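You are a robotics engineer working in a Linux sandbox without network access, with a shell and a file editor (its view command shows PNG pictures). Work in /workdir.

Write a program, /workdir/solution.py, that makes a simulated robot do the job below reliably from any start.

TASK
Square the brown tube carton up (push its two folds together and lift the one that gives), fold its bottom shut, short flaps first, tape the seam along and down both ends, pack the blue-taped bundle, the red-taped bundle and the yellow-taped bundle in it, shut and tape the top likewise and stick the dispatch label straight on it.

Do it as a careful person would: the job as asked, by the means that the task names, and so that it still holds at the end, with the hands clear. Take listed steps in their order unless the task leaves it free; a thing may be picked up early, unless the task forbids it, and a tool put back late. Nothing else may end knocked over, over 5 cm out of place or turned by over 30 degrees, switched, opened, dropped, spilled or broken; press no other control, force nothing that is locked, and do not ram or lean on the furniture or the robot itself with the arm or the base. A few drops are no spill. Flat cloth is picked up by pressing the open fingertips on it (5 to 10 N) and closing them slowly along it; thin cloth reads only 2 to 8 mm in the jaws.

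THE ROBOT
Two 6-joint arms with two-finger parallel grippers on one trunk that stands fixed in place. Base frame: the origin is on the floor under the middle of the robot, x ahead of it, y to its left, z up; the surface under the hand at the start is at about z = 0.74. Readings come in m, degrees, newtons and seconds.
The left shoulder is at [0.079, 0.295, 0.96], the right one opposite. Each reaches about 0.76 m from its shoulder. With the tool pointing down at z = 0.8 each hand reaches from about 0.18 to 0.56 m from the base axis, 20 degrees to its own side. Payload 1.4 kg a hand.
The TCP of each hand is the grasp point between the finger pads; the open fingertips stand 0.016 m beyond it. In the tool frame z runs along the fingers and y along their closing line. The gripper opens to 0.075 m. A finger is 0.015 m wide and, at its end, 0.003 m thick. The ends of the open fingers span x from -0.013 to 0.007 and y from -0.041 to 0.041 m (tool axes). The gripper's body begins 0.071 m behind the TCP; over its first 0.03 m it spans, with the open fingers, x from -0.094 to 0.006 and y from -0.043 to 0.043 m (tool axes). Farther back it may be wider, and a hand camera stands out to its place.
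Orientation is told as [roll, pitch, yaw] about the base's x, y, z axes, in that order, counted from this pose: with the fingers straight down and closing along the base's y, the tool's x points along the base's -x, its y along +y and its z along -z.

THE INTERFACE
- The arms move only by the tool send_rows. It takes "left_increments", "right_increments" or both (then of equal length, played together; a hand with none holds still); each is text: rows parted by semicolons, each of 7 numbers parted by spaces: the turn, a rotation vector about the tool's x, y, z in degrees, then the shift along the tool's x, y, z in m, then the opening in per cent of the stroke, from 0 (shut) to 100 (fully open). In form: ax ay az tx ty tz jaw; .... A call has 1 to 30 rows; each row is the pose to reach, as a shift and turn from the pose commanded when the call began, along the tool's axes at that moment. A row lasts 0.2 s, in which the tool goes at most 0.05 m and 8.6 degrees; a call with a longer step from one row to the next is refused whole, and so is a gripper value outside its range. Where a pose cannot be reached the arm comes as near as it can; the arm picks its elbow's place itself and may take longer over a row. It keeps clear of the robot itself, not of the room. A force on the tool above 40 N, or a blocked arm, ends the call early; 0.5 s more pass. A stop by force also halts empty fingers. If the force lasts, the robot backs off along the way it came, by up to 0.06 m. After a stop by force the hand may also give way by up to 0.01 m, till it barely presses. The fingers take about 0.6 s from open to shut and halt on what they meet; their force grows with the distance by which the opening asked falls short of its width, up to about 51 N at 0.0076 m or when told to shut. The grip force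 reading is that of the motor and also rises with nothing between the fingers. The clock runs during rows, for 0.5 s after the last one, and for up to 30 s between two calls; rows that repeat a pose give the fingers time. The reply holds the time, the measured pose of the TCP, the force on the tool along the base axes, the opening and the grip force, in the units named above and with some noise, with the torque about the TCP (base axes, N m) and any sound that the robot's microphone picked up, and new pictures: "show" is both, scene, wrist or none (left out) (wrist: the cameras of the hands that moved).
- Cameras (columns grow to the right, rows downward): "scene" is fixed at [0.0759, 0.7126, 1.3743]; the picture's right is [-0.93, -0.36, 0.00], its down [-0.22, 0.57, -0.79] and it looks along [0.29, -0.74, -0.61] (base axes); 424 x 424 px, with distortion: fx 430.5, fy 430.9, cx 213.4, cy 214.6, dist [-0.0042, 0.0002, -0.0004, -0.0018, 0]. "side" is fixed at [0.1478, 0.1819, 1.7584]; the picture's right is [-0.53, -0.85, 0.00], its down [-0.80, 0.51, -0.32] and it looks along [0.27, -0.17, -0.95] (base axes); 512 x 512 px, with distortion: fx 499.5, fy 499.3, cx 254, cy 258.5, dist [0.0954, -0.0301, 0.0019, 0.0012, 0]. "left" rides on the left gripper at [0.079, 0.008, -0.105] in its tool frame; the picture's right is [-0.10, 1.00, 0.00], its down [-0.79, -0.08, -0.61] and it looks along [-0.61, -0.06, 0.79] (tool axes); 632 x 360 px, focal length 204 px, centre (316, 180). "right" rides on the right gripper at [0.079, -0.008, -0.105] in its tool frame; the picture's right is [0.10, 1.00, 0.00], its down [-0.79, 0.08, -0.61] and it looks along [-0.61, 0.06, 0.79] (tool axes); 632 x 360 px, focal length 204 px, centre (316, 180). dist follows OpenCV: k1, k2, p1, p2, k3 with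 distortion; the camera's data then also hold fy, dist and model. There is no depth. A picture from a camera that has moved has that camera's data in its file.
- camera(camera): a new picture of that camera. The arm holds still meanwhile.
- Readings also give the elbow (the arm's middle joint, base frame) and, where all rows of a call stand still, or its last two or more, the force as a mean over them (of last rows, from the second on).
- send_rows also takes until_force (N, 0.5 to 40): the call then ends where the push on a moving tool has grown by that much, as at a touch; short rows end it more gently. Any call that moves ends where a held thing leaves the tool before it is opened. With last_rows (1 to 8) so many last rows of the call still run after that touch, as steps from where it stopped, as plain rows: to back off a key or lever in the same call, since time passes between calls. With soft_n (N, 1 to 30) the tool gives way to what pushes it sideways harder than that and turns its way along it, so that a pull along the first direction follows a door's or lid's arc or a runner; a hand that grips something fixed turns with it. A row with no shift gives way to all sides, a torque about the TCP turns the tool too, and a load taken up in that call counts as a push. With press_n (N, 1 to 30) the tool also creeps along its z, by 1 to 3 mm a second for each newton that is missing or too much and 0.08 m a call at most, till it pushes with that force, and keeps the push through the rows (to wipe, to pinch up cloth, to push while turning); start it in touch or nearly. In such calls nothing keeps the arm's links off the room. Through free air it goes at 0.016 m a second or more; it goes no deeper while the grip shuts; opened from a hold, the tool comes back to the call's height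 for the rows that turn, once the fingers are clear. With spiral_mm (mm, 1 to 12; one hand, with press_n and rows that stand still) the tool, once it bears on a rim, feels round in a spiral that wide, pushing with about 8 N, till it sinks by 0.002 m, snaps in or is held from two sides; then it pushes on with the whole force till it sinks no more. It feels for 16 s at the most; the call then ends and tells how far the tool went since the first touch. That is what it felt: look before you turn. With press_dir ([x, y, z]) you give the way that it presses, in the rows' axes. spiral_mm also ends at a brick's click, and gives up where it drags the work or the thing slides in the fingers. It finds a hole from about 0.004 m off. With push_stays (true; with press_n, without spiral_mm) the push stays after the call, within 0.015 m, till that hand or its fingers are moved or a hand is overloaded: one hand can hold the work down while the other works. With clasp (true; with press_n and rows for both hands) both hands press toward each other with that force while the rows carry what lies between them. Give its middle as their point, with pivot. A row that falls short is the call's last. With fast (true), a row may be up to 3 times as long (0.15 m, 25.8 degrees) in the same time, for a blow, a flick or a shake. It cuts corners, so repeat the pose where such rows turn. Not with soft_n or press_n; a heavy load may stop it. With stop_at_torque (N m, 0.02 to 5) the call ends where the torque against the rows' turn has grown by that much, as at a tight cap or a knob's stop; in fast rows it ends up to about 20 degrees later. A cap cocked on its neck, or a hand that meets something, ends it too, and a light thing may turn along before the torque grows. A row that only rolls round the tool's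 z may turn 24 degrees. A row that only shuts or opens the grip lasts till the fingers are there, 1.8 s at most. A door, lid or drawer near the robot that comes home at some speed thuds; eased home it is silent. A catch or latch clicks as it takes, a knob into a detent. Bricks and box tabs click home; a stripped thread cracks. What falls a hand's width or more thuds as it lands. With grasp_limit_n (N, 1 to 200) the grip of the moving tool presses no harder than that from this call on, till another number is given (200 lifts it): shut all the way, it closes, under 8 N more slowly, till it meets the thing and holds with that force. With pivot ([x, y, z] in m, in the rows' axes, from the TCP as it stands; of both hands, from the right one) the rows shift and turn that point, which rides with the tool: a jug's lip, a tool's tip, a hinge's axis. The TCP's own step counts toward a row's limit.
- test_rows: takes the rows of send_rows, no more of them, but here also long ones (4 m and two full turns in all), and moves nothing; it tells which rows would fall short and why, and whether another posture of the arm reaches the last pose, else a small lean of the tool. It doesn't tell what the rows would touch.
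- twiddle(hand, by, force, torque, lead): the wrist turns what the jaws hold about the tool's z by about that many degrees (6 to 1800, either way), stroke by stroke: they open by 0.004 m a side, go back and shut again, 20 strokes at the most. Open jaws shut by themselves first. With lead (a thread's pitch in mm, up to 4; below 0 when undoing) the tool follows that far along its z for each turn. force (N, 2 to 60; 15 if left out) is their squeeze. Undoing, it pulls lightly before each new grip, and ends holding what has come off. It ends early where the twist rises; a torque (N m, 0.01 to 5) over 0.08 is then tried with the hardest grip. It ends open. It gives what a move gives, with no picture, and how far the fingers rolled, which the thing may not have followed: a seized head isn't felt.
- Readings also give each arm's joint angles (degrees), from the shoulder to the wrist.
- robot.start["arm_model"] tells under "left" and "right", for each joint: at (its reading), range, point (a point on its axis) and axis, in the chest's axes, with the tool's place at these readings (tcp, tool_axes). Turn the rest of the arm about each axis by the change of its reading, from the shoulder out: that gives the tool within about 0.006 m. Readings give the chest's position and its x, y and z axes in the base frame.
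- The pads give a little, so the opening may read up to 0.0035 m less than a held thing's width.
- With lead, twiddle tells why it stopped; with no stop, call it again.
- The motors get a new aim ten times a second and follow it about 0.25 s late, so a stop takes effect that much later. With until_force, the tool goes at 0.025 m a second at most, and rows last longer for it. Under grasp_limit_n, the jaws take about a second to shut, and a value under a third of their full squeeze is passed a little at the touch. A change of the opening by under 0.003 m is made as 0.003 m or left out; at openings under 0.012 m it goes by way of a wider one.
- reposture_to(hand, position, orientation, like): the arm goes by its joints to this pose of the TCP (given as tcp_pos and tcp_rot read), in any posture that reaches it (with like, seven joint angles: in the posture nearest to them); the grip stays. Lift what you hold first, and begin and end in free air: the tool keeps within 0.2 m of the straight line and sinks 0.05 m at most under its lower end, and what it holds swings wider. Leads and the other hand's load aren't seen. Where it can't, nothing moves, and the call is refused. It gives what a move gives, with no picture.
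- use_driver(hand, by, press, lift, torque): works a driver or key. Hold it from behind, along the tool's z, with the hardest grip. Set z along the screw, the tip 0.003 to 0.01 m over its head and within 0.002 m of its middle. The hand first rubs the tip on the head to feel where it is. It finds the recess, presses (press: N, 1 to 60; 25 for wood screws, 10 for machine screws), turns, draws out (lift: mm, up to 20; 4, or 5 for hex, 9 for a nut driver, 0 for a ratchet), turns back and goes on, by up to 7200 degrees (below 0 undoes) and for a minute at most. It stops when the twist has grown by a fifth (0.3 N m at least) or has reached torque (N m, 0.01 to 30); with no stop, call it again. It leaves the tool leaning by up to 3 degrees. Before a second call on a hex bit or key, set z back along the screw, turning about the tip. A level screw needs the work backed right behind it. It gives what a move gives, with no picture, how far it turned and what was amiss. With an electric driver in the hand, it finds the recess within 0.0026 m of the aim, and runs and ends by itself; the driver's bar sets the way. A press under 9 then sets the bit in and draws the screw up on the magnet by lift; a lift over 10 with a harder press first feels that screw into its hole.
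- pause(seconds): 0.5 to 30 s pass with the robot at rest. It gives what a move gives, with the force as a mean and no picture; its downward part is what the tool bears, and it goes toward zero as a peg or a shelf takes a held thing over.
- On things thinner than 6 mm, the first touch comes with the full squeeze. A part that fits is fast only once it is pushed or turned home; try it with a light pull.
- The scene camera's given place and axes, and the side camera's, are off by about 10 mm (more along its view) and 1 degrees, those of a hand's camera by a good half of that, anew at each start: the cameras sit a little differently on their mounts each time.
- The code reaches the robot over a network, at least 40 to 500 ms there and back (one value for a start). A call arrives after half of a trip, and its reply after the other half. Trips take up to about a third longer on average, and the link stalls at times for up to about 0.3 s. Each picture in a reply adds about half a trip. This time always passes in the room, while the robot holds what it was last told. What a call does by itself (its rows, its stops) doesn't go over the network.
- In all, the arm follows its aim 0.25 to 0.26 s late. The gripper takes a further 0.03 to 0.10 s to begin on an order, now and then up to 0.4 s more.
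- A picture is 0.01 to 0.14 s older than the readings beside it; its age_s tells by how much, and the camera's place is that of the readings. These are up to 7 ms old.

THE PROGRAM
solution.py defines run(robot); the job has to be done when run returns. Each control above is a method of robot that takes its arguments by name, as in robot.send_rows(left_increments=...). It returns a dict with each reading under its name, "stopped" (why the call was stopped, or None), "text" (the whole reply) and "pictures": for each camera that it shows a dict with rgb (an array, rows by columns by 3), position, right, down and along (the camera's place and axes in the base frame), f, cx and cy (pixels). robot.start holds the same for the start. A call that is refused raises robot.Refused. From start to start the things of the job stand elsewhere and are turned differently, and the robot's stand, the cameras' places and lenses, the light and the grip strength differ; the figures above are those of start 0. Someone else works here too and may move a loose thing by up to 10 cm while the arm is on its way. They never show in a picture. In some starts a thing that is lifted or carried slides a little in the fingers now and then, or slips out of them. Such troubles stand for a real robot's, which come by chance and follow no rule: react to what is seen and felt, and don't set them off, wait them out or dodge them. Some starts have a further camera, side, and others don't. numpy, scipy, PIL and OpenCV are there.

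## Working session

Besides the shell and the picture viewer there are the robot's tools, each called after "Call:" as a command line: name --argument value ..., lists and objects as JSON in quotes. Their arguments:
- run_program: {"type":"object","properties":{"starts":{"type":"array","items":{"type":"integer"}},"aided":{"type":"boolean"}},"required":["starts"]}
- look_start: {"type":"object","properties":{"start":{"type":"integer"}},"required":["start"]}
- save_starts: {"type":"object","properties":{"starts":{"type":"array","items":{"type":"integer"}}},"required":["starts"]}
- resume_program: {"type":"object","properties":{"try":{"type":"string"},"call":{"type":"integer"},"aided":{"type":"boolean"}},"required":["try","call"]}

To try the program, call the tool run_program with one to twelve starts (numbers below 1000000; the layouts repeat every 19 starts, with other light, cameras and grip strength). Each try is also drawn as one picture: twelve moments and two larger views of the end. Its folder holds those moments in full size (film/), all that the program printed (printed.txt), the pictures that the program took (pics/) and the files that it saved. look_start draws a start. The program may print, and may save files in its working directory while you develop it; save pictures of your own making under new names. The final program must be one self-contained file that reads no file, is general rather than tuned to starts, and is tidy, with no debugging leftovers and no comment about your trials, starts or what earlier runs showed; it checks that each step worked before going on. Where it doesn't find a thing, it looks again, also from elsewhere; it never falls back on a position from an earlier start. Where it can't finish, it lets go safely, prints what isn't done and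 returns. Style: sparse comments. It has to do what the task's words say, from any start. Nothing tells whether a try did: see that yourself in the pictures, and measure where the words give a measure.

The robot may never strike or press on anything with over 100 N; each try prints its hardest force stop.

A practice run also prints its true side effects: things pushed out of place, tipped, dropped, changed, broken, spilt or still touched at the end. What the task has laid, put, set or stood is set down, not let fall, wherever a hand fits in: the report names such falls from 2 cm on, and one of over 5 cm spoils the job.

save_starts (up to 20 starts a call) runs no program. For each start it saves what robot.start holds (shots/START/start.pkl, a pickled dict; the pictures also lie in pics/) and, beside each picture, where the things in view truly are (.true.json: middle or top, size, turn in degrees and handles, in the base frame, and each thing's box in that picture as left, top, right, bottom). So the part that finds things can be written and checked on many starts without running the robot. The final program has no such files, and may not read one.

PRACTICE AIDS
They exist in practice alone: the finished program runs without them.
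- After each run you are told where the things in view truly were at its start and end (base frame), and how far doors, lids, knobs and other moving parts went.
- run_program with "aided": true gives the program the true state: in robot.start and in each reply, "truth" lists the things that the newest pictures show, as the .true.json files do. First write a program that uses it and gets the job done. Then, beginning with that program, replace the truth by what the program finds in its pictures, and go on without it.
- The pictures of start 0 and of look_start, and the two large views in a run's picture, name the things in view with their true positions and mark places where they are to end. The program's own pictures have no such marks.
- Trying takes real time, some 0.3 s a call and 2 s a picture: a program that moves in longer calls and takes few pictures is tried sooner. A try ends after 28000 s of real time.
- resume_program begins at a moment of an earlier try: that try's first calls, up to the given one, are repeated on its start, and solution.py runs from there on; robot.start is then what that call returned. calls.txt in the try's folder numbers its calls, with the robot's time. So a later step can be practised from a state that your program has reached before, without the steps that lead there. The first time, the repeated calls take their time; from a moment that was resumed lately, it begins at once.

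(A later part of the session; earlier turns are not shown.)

```bash
cd /workdir; cat src/70_opening*; cat dev/runner.py go.py dry.py lg ed.py
```

```text
# ---------------------------------------------------------------- clearing the table

WORK_PLACE = vec(0.38, -0.08, TABLE)
BUNDLE_BALLS = np.array([(x, 0, BUNDLE_HALF[2], 0.02) for x in np.linspace(-0.095, 0.095, 7)])
BUNDLE_WEIGHT, BUNDLE_JAW = 4.0, 80


def carried(grip, balls):
    """A thing's balls in the axes of the tool that grips it so."""
    return np.column_stack([grip.inv() @ balls[:, :3], balls[:, 3]])


class Clearing(Planner):
    @plan(facing=EITHER, lean=(-10, 0, 55, 12))
    def taking(self, at, bundle, c):
        grip = with_point(TIP, vec(0, 0, 0.011), aim(90 * (1 - sign(c.facing)), c.lean))
        path = (at @ grip).moved(z=column(0.07, 0))
        ease = self.ease(self.stance("left", path, BUNDLE_JAW), without=[bundle.name], avoid=self.boxes["carton"])
        return SimpleNamespace(ease=ease + 6, grip=grip, ready={"left": (path.listed()[0], BUNDLE_JAW)})

    def take(self, bundle, **ranges):
        """Lifts a bundle with the left hand. Gives the grip."""
        for _ in range(4):
            motion = self.best(self.taking, self.at[bundle.name], bundle, **ranges)
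            self.stand_by(motion)
            if not self.check(bundle, "left"):
                continue
            pose = self.at[bundle.name] @ motion.grip
            self.move(0.08, left=[pose.moved(z=0.05), pose])
            self.grip("left", 0, 25)
            self.held["left"] = carried(motion.grip, BUNDLE_BALLS)
            if self.holds_bundle():
                self.move(0.06, left=pushing("left", pose.moved(z=0.025), BUNDLE_WEIGHT * UP))
            if self.holds_bundle():
                del self.boxes[bundle.name]
                return motion.grip
            self.let_go("left", BUNDLE_JAW)
            self.look_for(bundle)
        raise Trouble("the %s cannot be picked up" % bundle.name)

    def holds_bundle(self):
        return 0.029 < self.width("left") < 0.047

    def let_go(self, hand, jaw):
        self.held[hand] = NOTHING
        self.grip(hand, jaw)
        self.move(0.1, **{hand: self.aimed(hand).moved(z=0.06)})

    def parking(self, at, bundle, grip):
        """How well a place suits a bundle: for the hand, among the other things, and for being away from the work."""
        box, upright = bundle.boxes(at)[0], with_point(TIP, vec(0, 0, 0.011), aim(90 * (1 - sign(grip.R[1, 1]))))
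        hands = [self.ease(self.stance("left", (at @ g).moved(z=column(0.07, 0)), BUNDLE_JAW), without=[bundle.name]) for g in (grip, upright)]
        points = box.points((7, 2, 1))
        remote = np.minimum(norm(points - WORK_PLACE) - 0.53, FLAT.boxes(self.carton.at)[0].distance(points) - 0.16).min(-1)
        return 2 * least(*hands), 2 * least(self.room(box, [bundle.name]) - 30, self.support(box) - 15), 400 * np.minimum(remote, 0)

    def parking_place(self, bundle, grip):
        """A better place for a bundle, or None."""
        c = search(lambda c: self.parking(spot(c.x, c.y, c.yaw), bundle, grip), 12, 2,
                   x=(0.2, 0.42, 0.6, 2), y=(0.1, 0.7, 0.75, 2), yaw=(-180, 0, 180, 0))
        goal = spot(c.x, c.y, c.yaw)
        (hand, _, remote), (*fits, better) = self.parking(self.at[bundle.name], bundle, grip), self.parking(goal, bundle, grip)
        return goal if min(fits) > 0 and (better > remote + 10 or hand < 20) else None

    def park(self, bundle):
        motion = self.best(self.taking, self.at[bundle.name], bundle)
        goal = self.parking_place(bundle, motion.grip)
        if goal:
            grip = self.take(bundle, facing=motion.c.facing)
            self.note(bundle, (*goal.p[:2], goal.yaw))
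            self.go("left", (goal @ grip).moved(z=0.025), 0.12, [bundle.name], BUNDLE_WEIGHT)
            self.move(0.05, left=goal @ grip)
            self.let_go("left", BUNDLE_JAW)
            self.check(bundle, "left")

    def clear_table(self):
        self.place(Lying(self.at["carton"], 2))
        for bundle in sorted(BUNDLES, key=lambda bundle: -norm(self.at[bundle.name].p - self.carton.at.p)):
            self.park(bundle)


# ---------------------------------------------------------------- squaring the carton up

FOLD, HINGE, FLAP_EDGE = vec(-0.123, 0, 0.002), vec(0.12, 0, 0.003), 0.1305


def toward(at, x=0.0, y=0.0, z=0.0):
    return act(at.R, vec(x, y, z))


def on_wall(at, angle, radius, out=0.0, along=0.0):
    """A place on the rising wall of the lying carton."""
    return at @ (HINGE + vec(radius * cos(angle) + out * sin(angle), along, radius * sin(angle) - out * cos(angle)))


def pinch(flap, along, radius, facing, lean):
    return with_point(TIP, flap @ vec(0, along, radius), flap.R @ aim(90 * facing, lean))


class Opening(Clearing):
    slid, pin_height = False, 0.0055

    @plan(left_along=(-0.04, 0, 0.04, 1), left_yaw=(-60, 45, 150, 1), left_lean=(0, 15, 45),
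          right_along=(-0.04, 0, 0.04, 1), right_yaw=(30, 135, 240, 1), right_lean=(0, 15, 45))
    def sliding(self, carton, goal, c):
        at = carton.at.blend(goal, column(0, 0.25, 0.5, 0.75, 1))
        grips = {"left": with_point(TIP, vec(-0.085, c.left_along, 0.008), aim(c.left_yaw, c.left_lean)),
                 "right": with_point(TIP, vec(0.105, c.right_along, 0.011), aim(c.right_yaw, c.right_lean))}
        ease = least(self.ease(*[self.stance(hand, at @ grips[hand]) for hand in HANDS]), 15 + self.room(FLAT.boxes(carton.at.blend(goal, column(0.25, 0.5, 0.75)))[0]))
        return SimpleNamespace(ease=ease, tips={hand: at @ grips[hand] for hand in HANDS},
                               ready={hand: ((carton.at @ grips[hand]).moved(z=0.04), 0) for hand in HANDS})

    def slide(self, goal):
        """Both hands press on the flat carton and draw it along."""
        m, self.slid = self.prepare(self.sliding, goal), True
        ends = {hand: m.tips[hand].listed() for hand in HANDS}
        self.move(0.05, **{hand: [ends[hand][0].moved(z=0.005), pushing(hand, ends[hand][0], -4 * UP)] for hand in HANDS})
        drag = {hand: 2.2 * unit(ends[hand][-1].p - ends[hand][0].p) for hand in HANDS}
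        self.move(0.05, 15, **{hand: pushing(hand, m.tips[hand], drag[hand] - 4 * UP) for hand in HANDS})
        self.move(0.06, **{hand: [ends[hand][-1], ends[hand][-1].moved(z=0.05)] for hand in HANDS})
        self.place(self.carton.but(at=goal))
        if not self.inspect(*HANDS, doubt=2):
            self.locate()

    @plan(end=EITHER, pin_at=(-0.07, 0.005, 0.01), pin_turn=(-70, 0, 70, 2), pin_tilt=(5, 8, 10), camera=EITHER, swing=(-30, 0, 30), lean=(36, 44, 54))
    def cracking(self, carton, c):
        at, end, camera = carton.at, sign(c.end), sign(c.camera)
        R = at.R @ rx(-end * c.pin_tilt) @ aim(90 * end + c.pin_turn)
        pin = with_point(vec(0.007, 0, 0.016), at @ vec(c.pin_at, end * FLAP_EDGE, 0), R)
        out = toward(at, y=end)
        finger = TIP - vec(0, camera * 0.2 * STROKE, 0)
        R = at.R @ aim(180 + c.swing, c.lean, 90 * camera)
        angles = column(1, 3, 6, 10, 15, 20, 25, 30)
        lift = with_point(finger, on_wall(at, angles, 0.148, along=end * 0.103) - 0.002 * UP, R)
        inward = np.minimum(angles, 4)
        force = toward(at, -inward * cos(angles) - 2 * sin(angles), 0, 2 * cos(angles) - inward * sin(angles))
        beside = with_point(finger, on_wall(at, column(0, 0, 15, 30), column(0.195, 0.14, 0.14, 0.14), along=end * 0.103), R)
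        risen = carton.but(corner=30)
        left = self.stance("left", Pose(pin.p + out * column(0.015, -0.012, -0.012, -0.012)[..., None], pin.R))
        ease = least(self.ease(left, self.stance("right", beside, 40)), self.ease(left, touch=risen.boxes()) + 8,
                     self.room(Box(at, (-0.124, -0.131, 0), (0.284, 0.131, 0.1))), 15 + self.support(Box(at, (-0.12, -0.07, 0), (0.12, 0.07, 0))))
        start = with_point(finger, at @ vec(0.295, end * 0.103, 0.001), R)
        return SimpleNamespace(ease=ease, pin=pin, out=out, lift=lift, force=force, finger=finger, start=start,
                               ready={"left": (Pose(pin.p + 0.012 * out + 0.035 * UP, pin.R), 0), "right": (start.moved(z=0.03), 40)})

    def crack(self):
        """The left fingertip pins the rim of the lower flap, which stands out a little, while the right lifts the fold."""
        m = self.prepare(self.cracking)
        outside = Pose(m.pin.p + 0.01 * m.out, m.pin.R)
        higher = self.feel_table(left=outside, right=m.start)
        level, near = outside.moved(z=higher["left"] + self.pin_height), vec(0.004, 0.004, 0.0012)
        self.exact(near, left=level, right=m.start.moved(z=higher["right"] + 0.0035))
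        for inward in (0.007, 0.013, 0.019):
            self.exact(near, left=Pose(level.p - inward * m.out, level.R))
        pinned = Pose(self.tool("left").p - 0.003 * UP, m.pin.R)
        pushed = m.out * min(0.0, (pinned.p - m.pin.p) @ m.out + 0.004)
        self.move(0.04, left=pushing("left", pinned.moved(z=-0.002), -3 * UP - 0.3 * m.out))
        rim = self.tool("left").p[2] - outside.p[2] - higher["left"]
        self.pin_height += -0.0015 if rim > 0.005 else 0.0008
        if rim > 0.005:
            self.move(0.05, left=[pinned, m.ready["left"][0]])
            raise Trouble("the fingertip has missed the flap's rim")
        self.move(0.05, left=pushing("left", pinned, -11 * UP - 0.5 * m.out))
        for inward in (0.012, 0.024):
            self.exact(near, right=m.start.moved(*pushed + toward(self.carton.at, -inward, 0, higher["right"] + 0.0025)))
        self.move(0.03, right=pushing("right", m.lift.moved(*pushed + higher["right"] * UP), m.force, m.finger))
        self.move(0.05, left=[pinned, Pose(pinned.p + 0.015 * m.out + 0.012 * UP, pinned.R), m.ready["left"][0].moved(z=0.03)])
        at = self.carton.at.moved(*pushed)
        away = toward(at, 1)
        top = self.tool("right")
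        self.move(0.05, right=[Pose(top.p + 0.03 * away - 0.035 * UP, top.R), m.start.moved(z=0.012), m.start.moved(z=0.05)])
        self.place(self.carton.but(at=at, corner=7))
        if not self.inspect(*HANDS, doubt=2):
            self.locate()

    @plan(left_tilt=(-25, 0, 25), left_camera=EITHER, right_tilt=(-25, 0, 25), right_camera=EITHER, lean=(8, 15, 28))
    def squaring(self, carton, c):
        at = carton.at

        def left(angle, out=0.0):
            R = at.R @ rx(c.left_tilt) @ aim(0, np.interp(angle, (50, 100), (31, 58)), 90 * sign(c.left_camera))
            return with_point(TIP, at @ (FOLD - vec(out, 0, 0)), R)

        R = at.R @ rx(c.right_tilt) @ aim(180, c.lean, 90 * sign(c.right_camera))

        def right(angle, out=0.0):
            low, high = on_wall(at, angle, WIDTH) + toward(at, 0.004, 0, -0.01), on_wall(at, angle, 0.146, 0.006)
            return with_point(TIP, low + np.clip((np.asarray(angle)[..., None] - 80) / 15, 0, 1) * (high - low) + toward(at, out), R)

        def top(angle, inward=0.03):
            return with_point(TIP, on_wall(at, angle, WIDTH) + toward(at, -inward, 0, 0.005), R)

        angles, outs = column(5, 30, 60, 90, 115), column(0.02, 0, 0, 0, 0)
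        ease = least(self.ease(self.stance("left", left(angles, outs)), self.stance("right", right(angles, outs))),
                     self.ease(self.stance("left", left(115, 0.07).moved(z=0.01))), self.ease(self.stance("right", top(135))),
                     self.room(Box(at, (-0.124, -0.131, 0), (0.28, 0.131, 0.1))), self.room(Box(at, (-0.24, -0.131, 0.05), (0.2, 0.131, 0.167))))
        angle = np.maximum(carton.corner, 5)
        return SimpleNamespace(ease=ease, left=left, right=right, top=top,
                               ready={"left": (left(angle, 0.018).moved(z=0.03), 0), "right": (right(angle, 0.02).moved(z=0.03), 0)})

    def square(self):
        """The hands push the two folds together while the right one rises; bent well past square, the tube stays so."""
        m = self.prepare(self.squaring)
        at, first = self.carton.at, max(self.carton.corner, 5)
        self.exact(0.002, left=m.left(first, 0.006).moved(z=0.006), right=m.right(first, 0.008))
        self.move(0.05, left=pushing("left", m.left(first, 0.006), -6 * UP))
        at = at.along(-0.006)
        m = self.squaring(self.carton.but(at=at), m.c)
        angles = column(first, first, *np.arange(first, 90, 5), 90, 95, 100, 105, 110, 115, 118)
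        push = np.interp(angles, (15, 20, 30, 35, 45, 50, 70, 80, 90, 95), (12, 8, 8, 6, 6, 4, 4, 3, 3, 1.5))
        push[:2] *= column(0.25, 0.65)
        right = m.right(angles)
        line = unit(at @ FOLD - right @ TIP) * push[..., None]
        line = np.where(angles[..., None] > 90, toward(at, -push, 0, -np.interp(angles, (95, 115), (0, 1.5))), line + 0.5 * UP)
        self.move(0.04, left=pushing("left", m.left(angles), -line * vec(0.8, 0.8, 0) - UP * np.interp(angles, (30, 80), (6, 2))[..., None]), right=pushing("right", right, line))
        self.move(0.04, right=[pushing("right", m.top(118, -0.006).moved(z=0.012), toward(at, -1)), m.top(118, 0.01).moved(z=0.012),
                               pushing("right", m.top(116, 0.03), -4 * UP)])
        self.move(0.1, left=m.left(115, 0.09).moved(z=0.01))
        self.place(self.carton.but(at=at, corner=135))
        self.rest("left")
        down = column(4, 4, 4, 4, 5, 5, 2.5, 2, 1.5, 0)
        angles = column(120, 125, 130, 135, 135, 135, 125, 115, 105, 95)
        self.move(0.05, right=[pushing("right", m.top(angles), toward(at, 0, 0, -down)), m.top(95).moved(z=0.05)])
        self.place(self.carton.but(corner=81))
        if not self.inspect(*HANDS, doubt=2):
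            self.locate(*[self.carton.but(corner=corner) for corner in (81, 45, 20, 4)])

    def open_up(self):
        carton = self.carton
        if carton.corner > 15 or carton.corner > 4.2 and self.best(self.squaring, carton).ease > 0:
            return self.square()

        def uses(at):
            there = carton.but(at=at)
            return [(self.cracking, there), (self.squaring, there), (self.grasping, there.but(corner=81), "right")]

        ease = min(self.best(*use).ease for use in uses(carton.at))
        if ease < (3 if self.slid else 12):
            x, y, yaw = *carton.at.p[:2], carton.at.yaw
            goal, better = self.best_spot(lambda at: uses(at) + [(self.sliding, carton, at)],
                                          x=(0.25, x, 0.6), y=(-0.25, y, 0.35), yaw=(yaw - 50, yaw, yaw + 50))
            if better > ease + 5:
                return self.slide(goal)
        self.crack()

    def square_up(self):
        self.persist(lambda: self.carton.corner > 68, self.open_up, 12)

    # ------------------------------------------------------------ standing it up

    def upper_pinch(self, carton, bend, c):
        return pinch(carton.flap(1, -bend), c.along, FLAP - 0.035, sign(c.facing), c.lean)

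    @plan(facing=EITHER, lean=(-20, 25, 70, 2), along=(-0.06, 0, 0.06, 2), bend=(5, 15, 25))
    def grasping(self, carton, hand, c):
        first = self.upper_pinch(carton, c.bend, c)
        arm = self.stance(hand, first.along(z=column(-0.05, 0)), 70)
        ease = least(self.ease(arm, touch=[carton.leaf(1, -c.bend)]), 8 + self.ease(arm, avoid=[carton.leaf(k) for k in (0, 2, 3)]))
        return SimpleNamespace(ease=ease, first=first)

    @plan(**grasping.ranges, last=(70, 85, 90))
    def standing(self, carton, hand, goal, c):
        grasp = self.grasping(carton, hand, c)
        grip, half = carton.frame.inv() @ self.upper_pinch(carton, 0, c), CARD + WIDTH / 2 * sin(carton.corner)
        foot, end = (carton.frame @ Pose((0, -half, -carton.height), rx(-90))), goal.along(y=-half)

        def tilted(foot, tilt):
            return foot @ Pose(R=rx(90 - tilt)) @ Pose((0, half, carton.height))

        share = column(*np.linspace(0, 1, 7))
        frames = tilted(foot.blend(end, share).moved(z=0.03), c.bend + share * (c.last - 5 - c.bend))
        tilts = c.last - 10 + column(0, 0.5, 1) * (100 - c.last)
        hinge = carton.frame.inv() @ carton.flap(1, 0)
        landing = tilted(end, tilts) @ hinge.turned(ry(-(tilts - np.minimum(tilts, c.last)))) @ (hinge.inv() @ grip)
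        final = tilted(end, 90) @ hinge.turned(ry(c.last - 90)) @ (hinge.inv() @ grip)
        bulk = Box(frames, (-0.13, -half, -carton.height), (0.13, half, FLAP))
        ease = least(grasp.ease, self.ease(self.stance(hand, frames @ grip)), self.ease(self.stance(hand, landing)), self.room(bulk),
                     self.ease(self.stance(hand, final.along(z=-0.05), 50)))
        return SimpleNamespace(ease=ease, first=grasp.first, carry=frames @ grip, landing=landing, final=final,
                               ready={hand: (grasp.first.along(z=-0.055), 70)})

    def stand(self, hand, goal):
        """Pinches the upper flap, swings the carton upright just clear of the table, and sets it down."""
        m = self.prepare(self.standing, hand, goal)
        lying = self.carton
        self.move(0.05, **{hand: m.first.moved(z=-0.012)})
        self.move(0.05, jaw={hand: 0}, **{hand: [m.first] * 3})
        if not 0.001 < self.width(hand) < 0.006:
            self.grip(hand, 60)
            raise Trouble("the flap is not in the fingers")
        upright = Carton(goal, lying.corner, OPEN, lying.sealed)
        try:
            self.move(0.08, 25, **{hand: pushing(hand, m.carry, UP)})
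            self.move(0.05, **{hand: m.landing})
            self.grip(hand, 50)
            self.move(0.06, **{hand: m.final.along(z=-0.05)})
        except Trouble:
            self.withdraw()
        self.place(upright)
        if not self.inspect(hand, doubt=2):
            self.locate(upright, lying)
import traceback, os
def sp(P): return "(%.3f %.3f %.1f)" % (*P.p[:2], P.yaw)
def sc(c): return "%s%s c%.0f f%s" % (type(c).__name__[0], sp(c.at), c.corner, np.round(c.flaps).astype(int))
def tru(name):
    t = TRUTH.get(name); return "" if not t else "true(%.3f %.3f %.3f %.1f)" % (*t["centre"], t["yaw"])
BEFORE = {}
def changes():
    out = []
    for n, t in sorted(TRUTH.items()):
        if "now" in t and "back wall" not in n and "right wall" not in n: k, v = "".join(w[0] for w in n.split()[3:5]), np.array([t["now"]]); lim = 1.5
        elif "yaw" in t and "inside" not in n and "leaflet" not in n: k, v = n.split()[-1][:3] if "bundle" not in n else n[0], np.array([*np.multiply(t["centre"], 1000), 2 * t["yaw"]]); lim = 2
        else: continue
        if k not in BEFORE or np.abs(BEFORE[k] - v).max() > lim:
            BEFORE[k] = v; out.append(k + ("%.0f" % v[0] if len(v) == 1 else "(%.0f %.0f %.0f %.0f)" % (*v[:3], v[3] / 2)))
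    return " ".join(out)
def overlay(name, views, shapes):
    ims = []
    for v in views:
        im = np.uint8(np.clip(v.rgb[..., ::-1], 0, 255)).copy()
        for col, sol in shapes:
            s = outline(v, sol)
            if len(s):
                for p in v.project(between(np.vstack(sol), s)): cv2.circle(im, tuple(np.round(p).astype(int)), 1, (0, 255, 0), -1)
        ims.append(cv2.resize(im, None, fx=360 / im.shape[0], fy=360 / im.shape[0]))
    cv2.imwrite(name + ".jpg", np.hstack(ims))
def instrument(job, robot):
    cls = type(job); last = {}
    def wrap_(name, before=None, after=None):
        f = getattr(cls, name)
        def g(self, *a, **k):
            if before: before(name, a, k)
            t = time.process_time()
            try: r = f(self, *a, **k)
            except Trouble as e:
                if not getattr(e, "seen", 0): log("%4d  TROUBLE in %s: %s" % (robot.n, name, str(e)[:60])); e.seen = 1
                raise
            if after: after(name, a, r, time.process_time() - t)
            return r
        setattr(cls, name, g)
    def checkpoint(name, a, k):
        log("%4d %s %s  t=%.0f" % (robot.n, name.upper(), " ".join(sp(x) if isinstance(x, Pose) else getattr(x, "name", str(x)[:20]) for x in a), robot.t))
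        save("ck_%d.pkl" % robot.n, state_of(job))
    def shot(name, a, r, t): last.setdefault("v", []).extend(r)
    def fresh(name, a, k): last["v"] = []
    def fitted(name, a, r, t): last["fit"] = r; last.setdefault("shares", []).append(float(round(r.share, 2)))
    def seen(name, a, r, t):
        log("%4d   %s %s %s share %s n %d %s" % (robot.n, name, r, sc(job.carton), last.pop("shares")[-8:], last["fit"].matched, tru("brown tube carton")))
        overlay("o_%04d" % robot.n, last["v"][-4:], job.carton.shapes()); save("v_%d.pkl" % robot.n, plain(last["v"]))
    def checked(name, a, r, t):
        n = {"label": "dispatch label", "tape gun": "blue tape gun"}.get(a[0].name, a[0].name.replace(" ", "-taped "))
        log("%4d   %s %s %s %s %s" % (robot.n, name, a[0].name, r, sp(job.at[a[0].name]), tru(n)))
        overlay("o_%04d" % robot.n, last["v"][-4:], a[0].shapes(job.at[a[0].name]))
    def planned(name, a, r, t): log("%4d   plan %s %.0f [%s] %.1fs" % (robot.n, a[0].__name__, r.ease, " ".join("%s=%.3g" % kv for kv in vars(r.c).items() if kv[0] != "ease"), t))
    def spotted(name, a, r, t): log("%4d   spot %s %.0f %.1fs" % (robot.n, sp(r[0]), r[1], t))
    send = cls.send
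    def told(self, rows, **o):
        count = len(next(iter(rows.values()))); step = CHUNK or count
        for i in range(0, count, step):
            try: send(self, {h: r[i:i + step] for h, r in rows.items()}, **o, **(dict(show=SHOW) if CHUNK and SHOW and not last.get("going") else {}))
            finally:
                if VERBOSE and not last.get("going"):
                    log("%4d     " % robot.n + " ".join("%s%s f%s w%.1f" % (h[0].upper(), "[%.0f %.0f %.1f]" % tuple(1000 * (self.tool(h) @ TIP)), np.round(self.felt(h), 1), 1000 * self.width(h)) for h in rows),
                        changes())
    cls.send = told; go = cls.go
    def going(self, *a, **k):
        last["going"] = 1
        try: go(self, *a, **k)
        finally: last["going"] = 0
    cls.go = going
    for name in CHECKPOINTS:
        if hasattr(cls, name): wrap_(name, checkpoint)
    def surveyed(name, a, r, t): log("  ".join("%s %s" % (n, sp(p)) for n, p in job.at.items()))
    def keep(name, a, r, t): save("v_survey.pkl", plain(a[0]))
    def spied(name, a, r, t): save("v_survey.pkl", plain(a[1])) if "footing" not in vars(job) and a[0] is LEAFLET or a[0].name not in job.at and r is None else 0
    wrap_("survey", None, surveyed); wrap_("map_table", None, keep); wrap_("spy", None, spied); wrap_("shoot", None, shot); wrap_("fit", None, fitted); wrap_("inspect", fresh, seen); wrap_("locate", fresh, seen)
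    wrap_("check", fresh, checked); wrap_("best", None, planned); wrap_("best_spot", None, spotted); wrap_("go"); wrap_("stand_by"); wrap_("move")
CHECKPOINTS = "survey park open_up slide crack square stand ramp fold_first drag fold_second turn_gun take_gun tape stow_gun shift topple put_in take_label stick wipe withdraw".split()
def run(robot):
    robot = Spy(robot, FIRST); job = JOB(robot)
    if STATE: job.__dict__.update(unpack(pickle.loads(zlib.decompress(base64.b64decode(STATE)))))
    instrument(job, robot); t = time.process_time()
    try:
        for stage in STAGES:
            log("%4d == %s" % (robot.n, stage)); save("ck_%d.pkl" % robot.n, state_of(job)); exec(stage if "(" in stage else "job.%s()" % stage)
    except Trouble as e: print("TROUBLE", stage, e)
    except Exception: print(traceback.format_exc()[-900:])
    log("%4d END t=%.0f cpu=%.0f" % (robot.n, robot.t, time.process_time() - t)); save("ck_%d.pkl" % robot.n, state_of(job)); save("truth.pkl", TRUTH)
"""go.py 'stage;stage' [TRY CALL]: builds a dev solution.py"""
import os,sys,glob,base64,zlib,re,py_compile
src=''.join(open(f).read() for f in sorted(glob.glob('src/*.py'))); job=re.findall(r'^class (\w+)',src,re.M)[-1]
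state,first='',0
if len(sys.argv)>2: first=int(sys.argv[3]); state=base64.b64encode(zlib.compress(open(glob.glob('runs/%s/**/ck_%d.pkl'%(sys.argv[2],first),recursive=True)[0],'rb').read())).decode()
open('solution.py','w').write(src+open('dev/dev.py').read()+open('dev/runner.py').read()+'VERBOSE=%s\nCHUNK=%s\nSHOW=%r\n'%(os.environ.get('V',1),os.environ.get('CHUNK',0),os.environ.get('SHOW',''))+'JOB=%s\nSTAGES=%r\nFIRST=%d\nSTATE=%r\n'%(job,sys.argv[1].split(';'),first,state))
py_compile.compile('solution.py',doraise=True)
"""offline: plans only, truth layouts"""
from lib import *
from lay import layout
GUNS={0:(0.343,-0.448,5),3:(0.777,-0.068,50),10:(0.293,-0.528,5),11:(0.777,-0.068,50),12:(0.343,-0.598,5),14:(0.343,-0.478,5),15:(0.493,-0.498,5),16:(0.493,-0.498,5),17:(0.393,-0.498,5)}
def world(k,cls):
    job=cls(Fake(start_of(k))); T={n:list(v.values())[0] for n,v in layout(k).items()}
    g=T.get('blue tape gun'); g=(*g['centre'][:2],g['yaw']) if g else GUNS[k]; job.note(GUN,g); F=spot(g[0],g[1],g[2]-5)
    for b in BUNDLES: t=T[b.name.replace(' ','-taped ')]; job.note(b,(*t['centre'][:2],t['yaw']+90))
    t=T['dispatch label']; job.note(LABEL,(*t['centre'][:2],t['yaw']+90))
    t=T.get('leaflet'); L=spot(*t['centre'][:2],t['yaw']+90) if t and t['centre'][0]>0.3 else F.along(0.32,0.5); L=L.along(-0.096); job.note(LEAFLET,(*L.p[:2],L.yaw))
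    job.table=Box(F,(-0.21,-0.23,-1),(0.42,0.82,1)); job.boxes['walls']=[Box(F,(0.4,-2,-1),(1,2,1)),Box(F,(-2,-2,-1),(2,-0.21,1))]
    cells=PLAN+UP*TABLE; m=np.uint8((job.table.distance(cells)<0.005)|(Box(F,(-0.6,0.82,-1),(0.42,1.4,1)).distance(cells)<0.005)&(PLAN[...,0]>0.19))
    job.footing=CELL*(cv2.distanceTransform(m,cv2.DIST_L2,3)-cv2.distanceTransform(1-m,cv2.DIST_L2,3))
    t=T['brown tube carton']; job.place(Lying(spot(*t['centre'][:2],t['yaw']),2)); return job
def cs(c): return ' '.join('%s=%.3g'%(k,v) for k,v in vars(c).items() if k!='ease')
def sp(P): return '(%.2f %.2f %.0f)'%(*P.p[:2],P.yaw)
def parked(job,out):
    for b in sorted(BUNDLES,key=lambda b:-norm(job.at[b.name].p-job.carton.at.p)):
        m=job.best(job.taking,job.at[b.name],b); goal=job.parking_place(b,m.grip)
        if goal: job.note(b,(*goal.p[:2],goal.yaw)); out.append('%s %.0f l%.0f>%s'%(b.name[0],m.ease,m.c.lean,sp(goal)))
        else: out.append('%s stays %s'%(b.name[0],[int(np.min(x)) for x in job.parking(job.at[b.name],b,m.grip)]))
def why(job,method,*given,c=None,below=15):
    """names the low scores of a plan"""
    c=c or job.best(method,*given).c; found=[]; n=[0]; cls=type(job)
    def add(name,s):
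        s=np.ravel(s)
        if s.min()<below: found.append('%d:%s@%d=%.0f'%(n[0],name,s.argmin(),s.min()))
    def ball(s,b,first=0):
        d=b.distance(s.centres[...,first:-3,:])-s.radii[first:-3]; return first+d.reshape(-1,d.shape[-1]).min(0).argmin()
    def ease(*st,beside=None,touch=(),avoid=(),without=()):
        n[0]+=1
        for o in (*st[1:],beside):
            if o: add('apart',st[0].apart(o))
        for s in st:
            h=s.hand[0].upper(); q=s.q-job.offset[s.hand]; lim=np.minimum(q-LOW,HIGH-q)
            add(h+'q%d'%(1+lim.reshape(-1,6).min(0).argmin()),3*lim.min(-1)); add(h+'reach',1500*s.reach)
            for name,g in job.boxes.items():
                if name not in ('carton',*without):
                    for i,b in enumerate(g): add('%s.%d-%s%d'%(h,ball(s,b),name.split()[0],i),s.gap(b))
            for i,b in enumerate(avoid): add('%s.%d-avoid%d'%(h,ball(s,b),i),s.gap(b))
            for i,b in enumerate((TABLE_TOP,*touch)): add('%s.%d-%s'%(h,ball(s,b,FINGERS),'touch%d'%(i-1) if i else 'table'),s.gap(b,FINGERS))
        return cls.ease(job,*st,beside=beside,touch=touch,avoid=avoid,without=without)
    def room(box,without=()):
        n[0]+=1; keep=job.boxes
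        for name,g in keep.items():
            if name not in ('carton',*without): job.boxes={name:g}; add('room-'+name.split()[0],cls.room(job,box))
        job.boxes=keep; return cls.room(job,box,without)
    def support(box): add('support',15+cls.support(job,box)); return cls.support(job,box)
    job.ease,job.room,job.support=ease,room,support
    try: m=method(*given,c)
    finally: del job.ease,job.room,job.support
    return '%s %.0f [%s] %s'%(method.__name__,np.min(m.ease),cs(c),' '.join(found))
#!/bin/bash
# lg [run] [grep-v pattern] : log of a run
d=${1:+runs/$1}; d=${d:-$(ls -dt runs/* | head -1)}; grep -v "${2:-^$}" $d/log.txt | cut -c1-${W:-200}
def sub(f,a,b,n=1):
    f=[g for g in __import__('glob').glob('/workdir/src/%s*'%f)][0] if f.isdigit() else f
    s=open(f).read(); assert a in s,(f,a); open(f,'w').write(s.replace(a,b) if n==0 else s.replace(a,b,n))
def cut(f,a,b,new):
    f=[g for g in __import__('glob').glob('/workdir/src/%s*'%f)][0] if f.isdigit() else f
    s=open(f).read(); i=s.index(a); j=s.index(b,i+1) if b else len(s); open(f,'w').write(s[:i]+new+s[j:])
```

```bash
cd /workdir; cat exp/flaps.py; for n in 044 048 061 062; do echo "=== $n"; sed -n '/^def run/,$p' runs/${n}_start5/solution.py; done; cat dev/dev.py
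```

```text
HALF = {0: 0.1218, 1: 0.0818}; FLAP = {0: 0.074, 1: 0.08}
def frame(T):
    c = T['brown tube carton']; w = [t['now'] if 'back' not in n else 180-t['now'] for n,t in T.items() if n.endswith('wall') and 'now' in t]; th = math.radians(w[0])
    C = Pose(c['centre'], rz(c['yaw']))
    return Pose(C@vec(0.08*math.cos(th),0,0) + rz(c['yaw'])@vec(0,0.0018+0.08*math.sin(th),0.0505), rz(c['yaw']+180))
def flap(S, k, a):
    """k quarter turns from S.x; axes: x = outer normal, y = along hinge, z = along flap"""
    return S @ Pose(R=rz(90*k)) @ Pose((HALF[k%2],0,0), ry(-a))
def boxes_of(S, angles):
    h = S.p[2]-TABLE
    body = [Box(flap(S,k,0)@Pose((0,0,-h/2)), (0.002,HALF[1-k%2],h/2)) for k in range(4)]
    return body, [Box(flap(S,k,a)@Pose((0,0,FLAP[k%2]/2)), (0.002,HALF[1-k%2]-0.004,FLAP[k%2]/2)) for k,a in enumerate(angles)]
def side(S, d):
    return int(round(wrap(heading(d)-heading(S.R[:,0]))/90))%4
HOME = {'left': Pose((0.30,0.33,1.0),aim(0,10)), 'right': Pose((0.30,-0.33,1.0),aim(0,10))}
def yaw_to(A, S, centre, turn_by, ang):
    kk = side(S, vec(1,0,0)); k = side(S, vec(0,-1,0)); n = flap(S,k,0).R[:,0]
    body, fl = boxes_of(S,ang)
    P = at_tip(flap(S,kk,0)@vec(0,0,0.055)+n*0.04, aim(heading(-n),30))
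    E = Pose((*centre,S.p[2]), rz(turn_by)@S.R); G = S.inv()@P
    A.go('left',HOME['left'],body+fl); A.grip(right=50); A.go('right',P.moved(0,0,0.045),body+fl); A.move(right=P, speed=0.08); A.grip(right=0)
    A.move(right=[pushing('right',(S.blend(E,t)@G).moved(0,0,0.02),(0,0,1)) for t in np.linspace(0,1,7)]+[E@G], speed=0.08, spin=25)
    A.grip(right=50); A.move(right=(E@G).moved(0,0,0.05), speed=0.08)
EDGE = vec(0.007,0,-0.012); LENS = vec(0.085,0,-0.103)
def toward(S, d): return S@Pose(R=rz(90*side(S,d)))
def ramp(A, w, S, ang):
    body, fl = boxes_of(S,ang); R = aim(heading(S.R[:,0])-3,72)
    def at(a, f=0, up=0):
        return pushing(w, Pose(flap(S,0,a)@vec(0,0,0.074)+UP*up-R@EDGE, R), f*R[:,0], EDGE)
    A.go(w, at(0,up=0.04), body+fl); A.move(**{w:at(0,up=0.01)}, speed=0.1)
    A.move(**{w:[at(a,f) for a,f in ((0,3),(10,5),(20,6),(35,7),(50,7),(65,7),(80,7))]}, speed=0.05)
    A.move(**{w:[at(a) for a in (65,45,25)]+[at(10,up=0.03)]}, speed=0.1)
ROLLER = vec(0.145,-0.046,0)
def gun_at(S, x, z, h):
    """S.x = travel direction; roller centre at (x,0,z) in S"""
    R = S.R @ ry(-h) @ np.array([[-1,0,0],[0,0,1.0],[0,1,0]])
    return Pose(S@vec(x,0,z) - R@ROLLER, R)
def rgrip(lean): return Pose((-0.060,-0.017,-0.006), aim(180,lean))
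GUNB = np.array([(-0.14,-0.017,0,0.022),(-0.10,-0.017,0,0.022),(0.025,0.005,0,0.062),(0.10,-0.025,0,0.032),(0.14,-0.043,0,0.029)])
def heldballs(H, B): return np.c_[H@B[:,:3], B[:,3]]
def everything(A, cams):
    seen = {}
    for c in cams: seen.update(truth(A.robot.camera(camera=c)))
    for n,t in seen.items():
        if not any(k in n for k in ("flap","wall","leaflet","bundle","label","inside")): print('   E', {k:v for k,v in t.items() if k not in ('box','size','foot_top_z','handles')})
    print('   ', ' '.join('%s=%.0f'%(n[18:],t['now']) for n,t in seen.items() if 'now' in t and 'bottom' in n))
EYE = {h: Pose((0.079,s*0.008,-0.105), np.column_stack([unit((-0.10*s,1,0)),unit((-0.79,-0.08*s,-0.61)),unit((-0.61,-0.06*s,0.79))])) for h,s in (('left',1),('right',-1))}
def view(A, hand, target, froms, obs):
    """best pose with the camera at one of froms looking at target"""
    R, grid = aims(range(-150,151,15), range(-40,91,10), range(-60,61,30)); best=(-99,None)
    for p in froms:
        d = unit(vec(*target)-p); dc = np.einsum('nij,i->nj', R@EYE[hand].R, d)
        ok = (dc[:,2]>0.75)&(dc[:,1]<0.0)&(dc[:,1]>-0.5)
        P = Pose(p-R[ok]@EYE[hand].p, R[ok]); e = A.room(hand,[FLOOR,*obs]).ease(P); e = np.minimum(e,30)+10*dc[ok,2]
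        if len(e) and e.max()>best[0]: best=(e.max(),P[e.argmax()])
    return best[1]
=== 044
def run(robot):
    robot = Spy(robot); A = Arms(robot); restore(A)
    r = A.read('right'); A.move(right=r.moved(0,-0.08,0.04), speed=0.1)
    T = tr(A, ('left','scene'))
    c = T['brown tube carton']; th = T['brown tube carton left wall']['now']
    K = Pose(c['centre'], rz(c['yaw'])) @ Pose((0.16*math.cos(math.radians(th)),0,0.0018+0.16*math.sin(math.radians(th))-0.08))
    head, bend = 33, 20
    f = vec(-math.sin(math.radians(head)), math.cos(math.radians(head)), 0)
    G = at_tip((0.035,-0.1305+0.035,0.0818), tool_axes(f, np.cross(f,UP)))
    hinge = vec(0,-0.0505,0.0818)
    def carried(t, tilt, lift):
        R = rz(c['yaw'] + (-178-c['yaw'])*t) @ rx(-tilt)
        p = K.p + t*(vec(0.40,-0.02,0)-K.p); p[2] = 0.74 + lift - (CORN@R.T)[:,2].min()
        return Pose(p,R)
    first = K@G.turned(rx(-bend), hinge)
    path = [carried(t, 20+60*t, 0.04)@G for t in np.linspace(0,1,7)]
    chk('right', first, *path)
    pre = first.moved(0,0,-0.012)@Pose((0,0,-0.05)); chk('right',pre)
    A.swing(right=pre.moved(0,-0.03,0.06)); A.grip(right=70); A.move(right=pre, speed=0.1); A.move(right=first.moved(0,0,-0.012), speed=0.05)
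    A.move(right=first, jaw=dict(right=0), hold=3); st(A,'shut',['right']); tr(A,('right',))
    for part in (path[:1],path[1:4],path[4:]):
        A.move(right=[pushing('right',P,(0,0,1)) for P in part], speed=0.08, spin=25); st(A,'turn',['right']); tr(A,('right','scene'))
    E = carried(1,90,0); pivot = E@vec(0,0.131,-0.082)
    arc = [E.turned(turn(E.R[:,0], 90-a), pivot) @ G.turned(rx(a-80), hinge) for a in (70,80,90)]; chk('right',*arc)
    A.move(right=arc[0], speed=0.05); st(A,'touch',['right']); tr(A,('right','scene'))
    A.move(right=arc[1:], speed=0.05); st(A,'down',['right']); tr(A,('right','scene'))
    A.grip(right=60); A.move(right=arc[-1]@Pose((0,0,-0.07)), speed=0.06); T=tr(A,('right','scene','side')); print(T['brown tube carton'])
=== 048
def run(robot):
    robot = Spy(robot); A = Arms(robot); restore(A)
    S = frame(tr(A,('scene','side'))); print(S)
    def at(end, a, f=0, up=0, lean=72):
        s, c = math.sin(math.radians(a)), math.cos(math.radians(a))
        p = S@vec(end*(0.122-0.074*s), 0, 0.074*c+up)
        h = 'left' if end<0 else 'right'
        R = aim(end*88, lean); P = vec(0.007,0,-0.012)
        g = Pose(p-R@P, R); chk(h,g)
        return pushing(h, g, f*R[:,0], P)
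    def face(end, a, f=0, r=0.05, lean=72):
        s, c = math.sin(math.radians(a)), math.cos(math.radians(a))
        p = S@vec(end*(0.122-r*s+0.004*c), 0, r*c+0.004*s)
        h = 'left' if end<0 else 'right'
        g = at_tip(p, aim(end*88, lean)); chk(h,g)
        return pushing(h, g, f*(S.R@vec(-end*c,0,-s)))
    A.move(right=A.cmd['right'].moved(0,-0.15,0.03), left=A.cmd['left'].moved(0,0,0.08))
    A.swing(left=at(-1,0,up=0.09).moved(0,0.15,0.03)); A.move(left=[at(-1,0,up=0.09),at(-1,0,up=0.01)], speed=0.1); st(A,'at',['left']); tr(A,('left','side'))
    for a,f in ((0,3),(10,5),(20,6),(35,7),(50,7),(65,7),(80,7)):
        A.move(left=at(-1,a,f), speed=0.04); st(A,str(a),['left']); tr(A,('side',))
    A.move(left=[at(-1,a) for a in (60,40,20)]+[at(-1,10,up=0.02)], speed=0.08); tr(A,('side',))
=== 061
def run(robot):
    robot = Spy(robot); A = Arms(robot); restore(A)
    A.grip(left=40,right=0)
    S = toward(frame(tr(A,('scene','side'))), vec(0,1,0)); u = S.R[:,0]
    body, fl = boxes_of(S,[55,0,40,0]); n = flap(S,3,0).R[:,0]
    def hold(a, lean, f=0, out=0, r=0.058):
        F = flap(S,2,a); R = aim(heading(u), lean); g = Pose(F@vec(0.002+out,0,r)-n*0.015-R@LENS, R); chk('right',g)
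        return pushing('right', g, -f*F.R[:,0], LENS)
    best = max((min(solve('left',flap(S,3,a)@flap(S,3,0).inv()@at_tip(flap(S,3,0)@vec(0,0,0.058)+u*0.088+UP*up, aim(heading(-u),l)))[1] for a,up in ((0,0.045),(0,0),(40,0),(75,0))),l) for l in range(60,86,3)); print(best)
    G = flap(S,3,0).inv()@at_tip(flap(S,3,0)@vec(0,0,0.058)+u*0.088, aim(heading(-u),best[1]))
    A.go('right', hold(40,72,out=0.035), body+fl)
    A.go('left', (flap(S,3,0)@G).moved(0,0,0.045), body+fl); A.move(left=flap(S,3,0)@G, speed=0.06); A.grip(left=0); st(A,'pinch'); tr(A,('side',))
    for ws in (((40,72,0),(55,75,3),(70,78,4),(85,78,4)),((90,62,4),),((95,46,5),),((100,40,5),)):
        A.move(right=[hold(*w) for w in ws], speed=0.05, spin=20); st(A,str(ws[-1]),['right']); T=tr(A,('side',))
    if min(T['brown tube carton %s bottom flap'%s]['now'] for s in ('left','right'))<85: return
    for aa in ((0,10,20),(30,40)):
        A.move(left=[pushing('left',flap(S,3,a)@G,(0,0,-7)) for a in aa], speed=0.05, spin=20); st(A,str(aa),['left']); tr(A,('side',))
    A.move(right=[hold(90,46).moved(0,0,0.03).moved(-n*0.015),hold(90,46).moved(-u*0.05-n*0.03+UP*0.1)], speed=0.1); tr(A,('side',))
    for aa in ((50,60),(70,80)):
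        A.move(left=[pushing('left',flap(S,3,a)@G,(0,0,-7)) for a in aa], speed=0.05, spin=20); st(A,str(aa),['left']); tr(A,('side',))
=== 062
def run(robot):
    robot = Spy(robot); A = Arms(robot); restore(A)
    S = toward(frame(tr(A,('scene','side'))), vec(0,1,0)); u = S.R[:,0]
    G = flap(S,3,0).inv()@at_tip(flap(S,3,0)@vec(0,0,0.058)+u*0.088, aim(heading(-u),72))
    body, fl = boxes_of(S,[90,0,90,80])
    A.go('right', Pose((0.36,-0.42,1.0),aim(0,10)), body+fl)
    E = Pose((0.45,-0.05,S.p[2]), rz(150))
    A.move(left=[pushing('left',flap(S,3,a)@G,(0,0,-f)) for a,f in ((65,5),(50,3))], speed=0.06); tr(A,('side',))
    A.move(left=[pushing('left',flap(S.blend(E,t),3,50)@G,(0,0,-2.5)) for t in np.linspace(0,1,7)], speed=0.06, spin=20); st(A,'yawed',['left'])
    A.move(left=[pushing('left',flap(E,3,a)@G,(0,0,-7)) for a in (50,65,80)], speed=0.06)
    S = toward(frame(tr(A,('scene','side'))), vec(-1,0,0)); print(S); u = S.R[:,0]; body, fl = boxes_of(S,[90,0,90,80])
    def face(h, k, a, f=0, r=0.066, out=0, along=0, yaw=0):
        F = flap(S,k,a); n = flap(S,k,0).R[:,0]; g = at_tip(F@vec(0.006+out,0,r)+u*along, aim(heading(-n)+yaw, 55)); chk(h,g)
        return pushing(h, g, -f*F.R[:,0])
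    A.go('right', face('right',1,0,out=0.03), body+fl)
    for aa,f in (((0,10,20),5),((35,50),6),((70,90),7),((90,),10)):
        A.move(right=[face('right',1,a,f) for a in aa], speed=0.05); st(A,str(aa[-1])); T=tr(A,('side',))
    A.move(left=[pushing('left',flap(S,3,a)@G,(0,0,-f)) for a,f in ((60,4),(42,0))], speed=0.06); A.grip(left=30); A.move(left=flap(S,3,42)@G@Pose((0,0,-0.06)), speed=0.08); tr(A,('side',))
    A.grip(left=0); body, fl = boxes_of(S,[90,90,90,38])
    A.go('left', face('left',3,38,out=0.03,along=0.06,yaw=30), body+fl)
    for aa,f in (((38,50),4),((70,90),7),((90,),10)):
        A.move(left=[face('left',3,a,f,along=0.06,yaw=30) for a in aa], speed=0.05); st(A,str(aa[-1])); T=tr(A,('side',))
    A.move(left=[face('left',3,a,along=0.06,yaw=30) for a in (80,60,40,20)], right=[face('right',1,a) for a in (80,60,40,20)], speed=0.08); tr(A,('side','scene'))


# ======================= development aids
import pickle, time, sys, zlib, base64
np.set_printoptions(precision=3, suppress=True, linewidth=200)
TRUTH = {}
STD = ("time_s", "left_", "right_", "chest ", "left joints allow", "right joints allow", "stops so far", "taken")
class Spy:
    def __init__(self, robot, n=0):
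        self.r = robot; self.start = robot.start; self.Refused = robot.Refused; self.n = n; self.t = 0; self.eat(robot.start)
    def eat(self, r):
        t = r.get("truth") or []
        if isinstance(t, dict): t = t.get("things", t)
        for x in t: TRUTH[x["name"]] = dict(x, n=self.n)
        self.t = r.get("time_s", self.t)
    def __getattr__(self, name):
        f = getattr(self.r, name)
        def g(**kw):
            self.n += 1
            try: r = f(**kw)
            except self.Refused as e: log("   <%d %s> REFUSED %s" % (self.n, name, e)); raise
            self.eat(r)
            extra = [l for l in r["text"].split("\n") if l and not l.startswith(STD)]
            if extra: log("   <%d %s> %s" % (self.n, name, " | ".join(extra)[:130]))
            return r
        return g
def log(*a):
    with open("log.txt", "a") as f: print(*a, file=f)
def show(P):
    return "(%.4f %.4f %.4f|%.1f)" % (*P.p, P.yaw)
def state_of(job):
    return {k: v for k, v in job.__dict__.items() if k not in ("robot", "reply", "first_views", "views")}
def plain(views):
    return [{k: v for k, v in view.__dict__.items() if k not in ("rgb", "tints", "front")} for view in views]
def pack(o):
    if isinstance(o, (Pose, Box)) or type(o).__name__ in ("Carton", "Lying"): return ("@", type(o).__name__, pack(o.__dict__))
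    if isinstance(o, dict): return {k: pack(v) for k, v in o.items()}
    if isinstance(o, list): return [pack(v) for v in o]
    return o
def unpack(o):
    if isinstance(o, tuple) and len(o) == 3 and isinstance(o[0], str) and o[0] == "@":
        x = object.__new__(globals()[o[1]]); x.__dict__.update(unpack(o[2])); return x
    if isinstance(o, dict): return {k: unpack(v) for k, v in o.items()}
    if isinstance(o, list): return [unpack(v) for v in o]
    return o
def save(name, o): pickle.dump(pack(o), open(name, "wb"))
def load(name): return unpack(pickle.load(open(name, "rb")))
```

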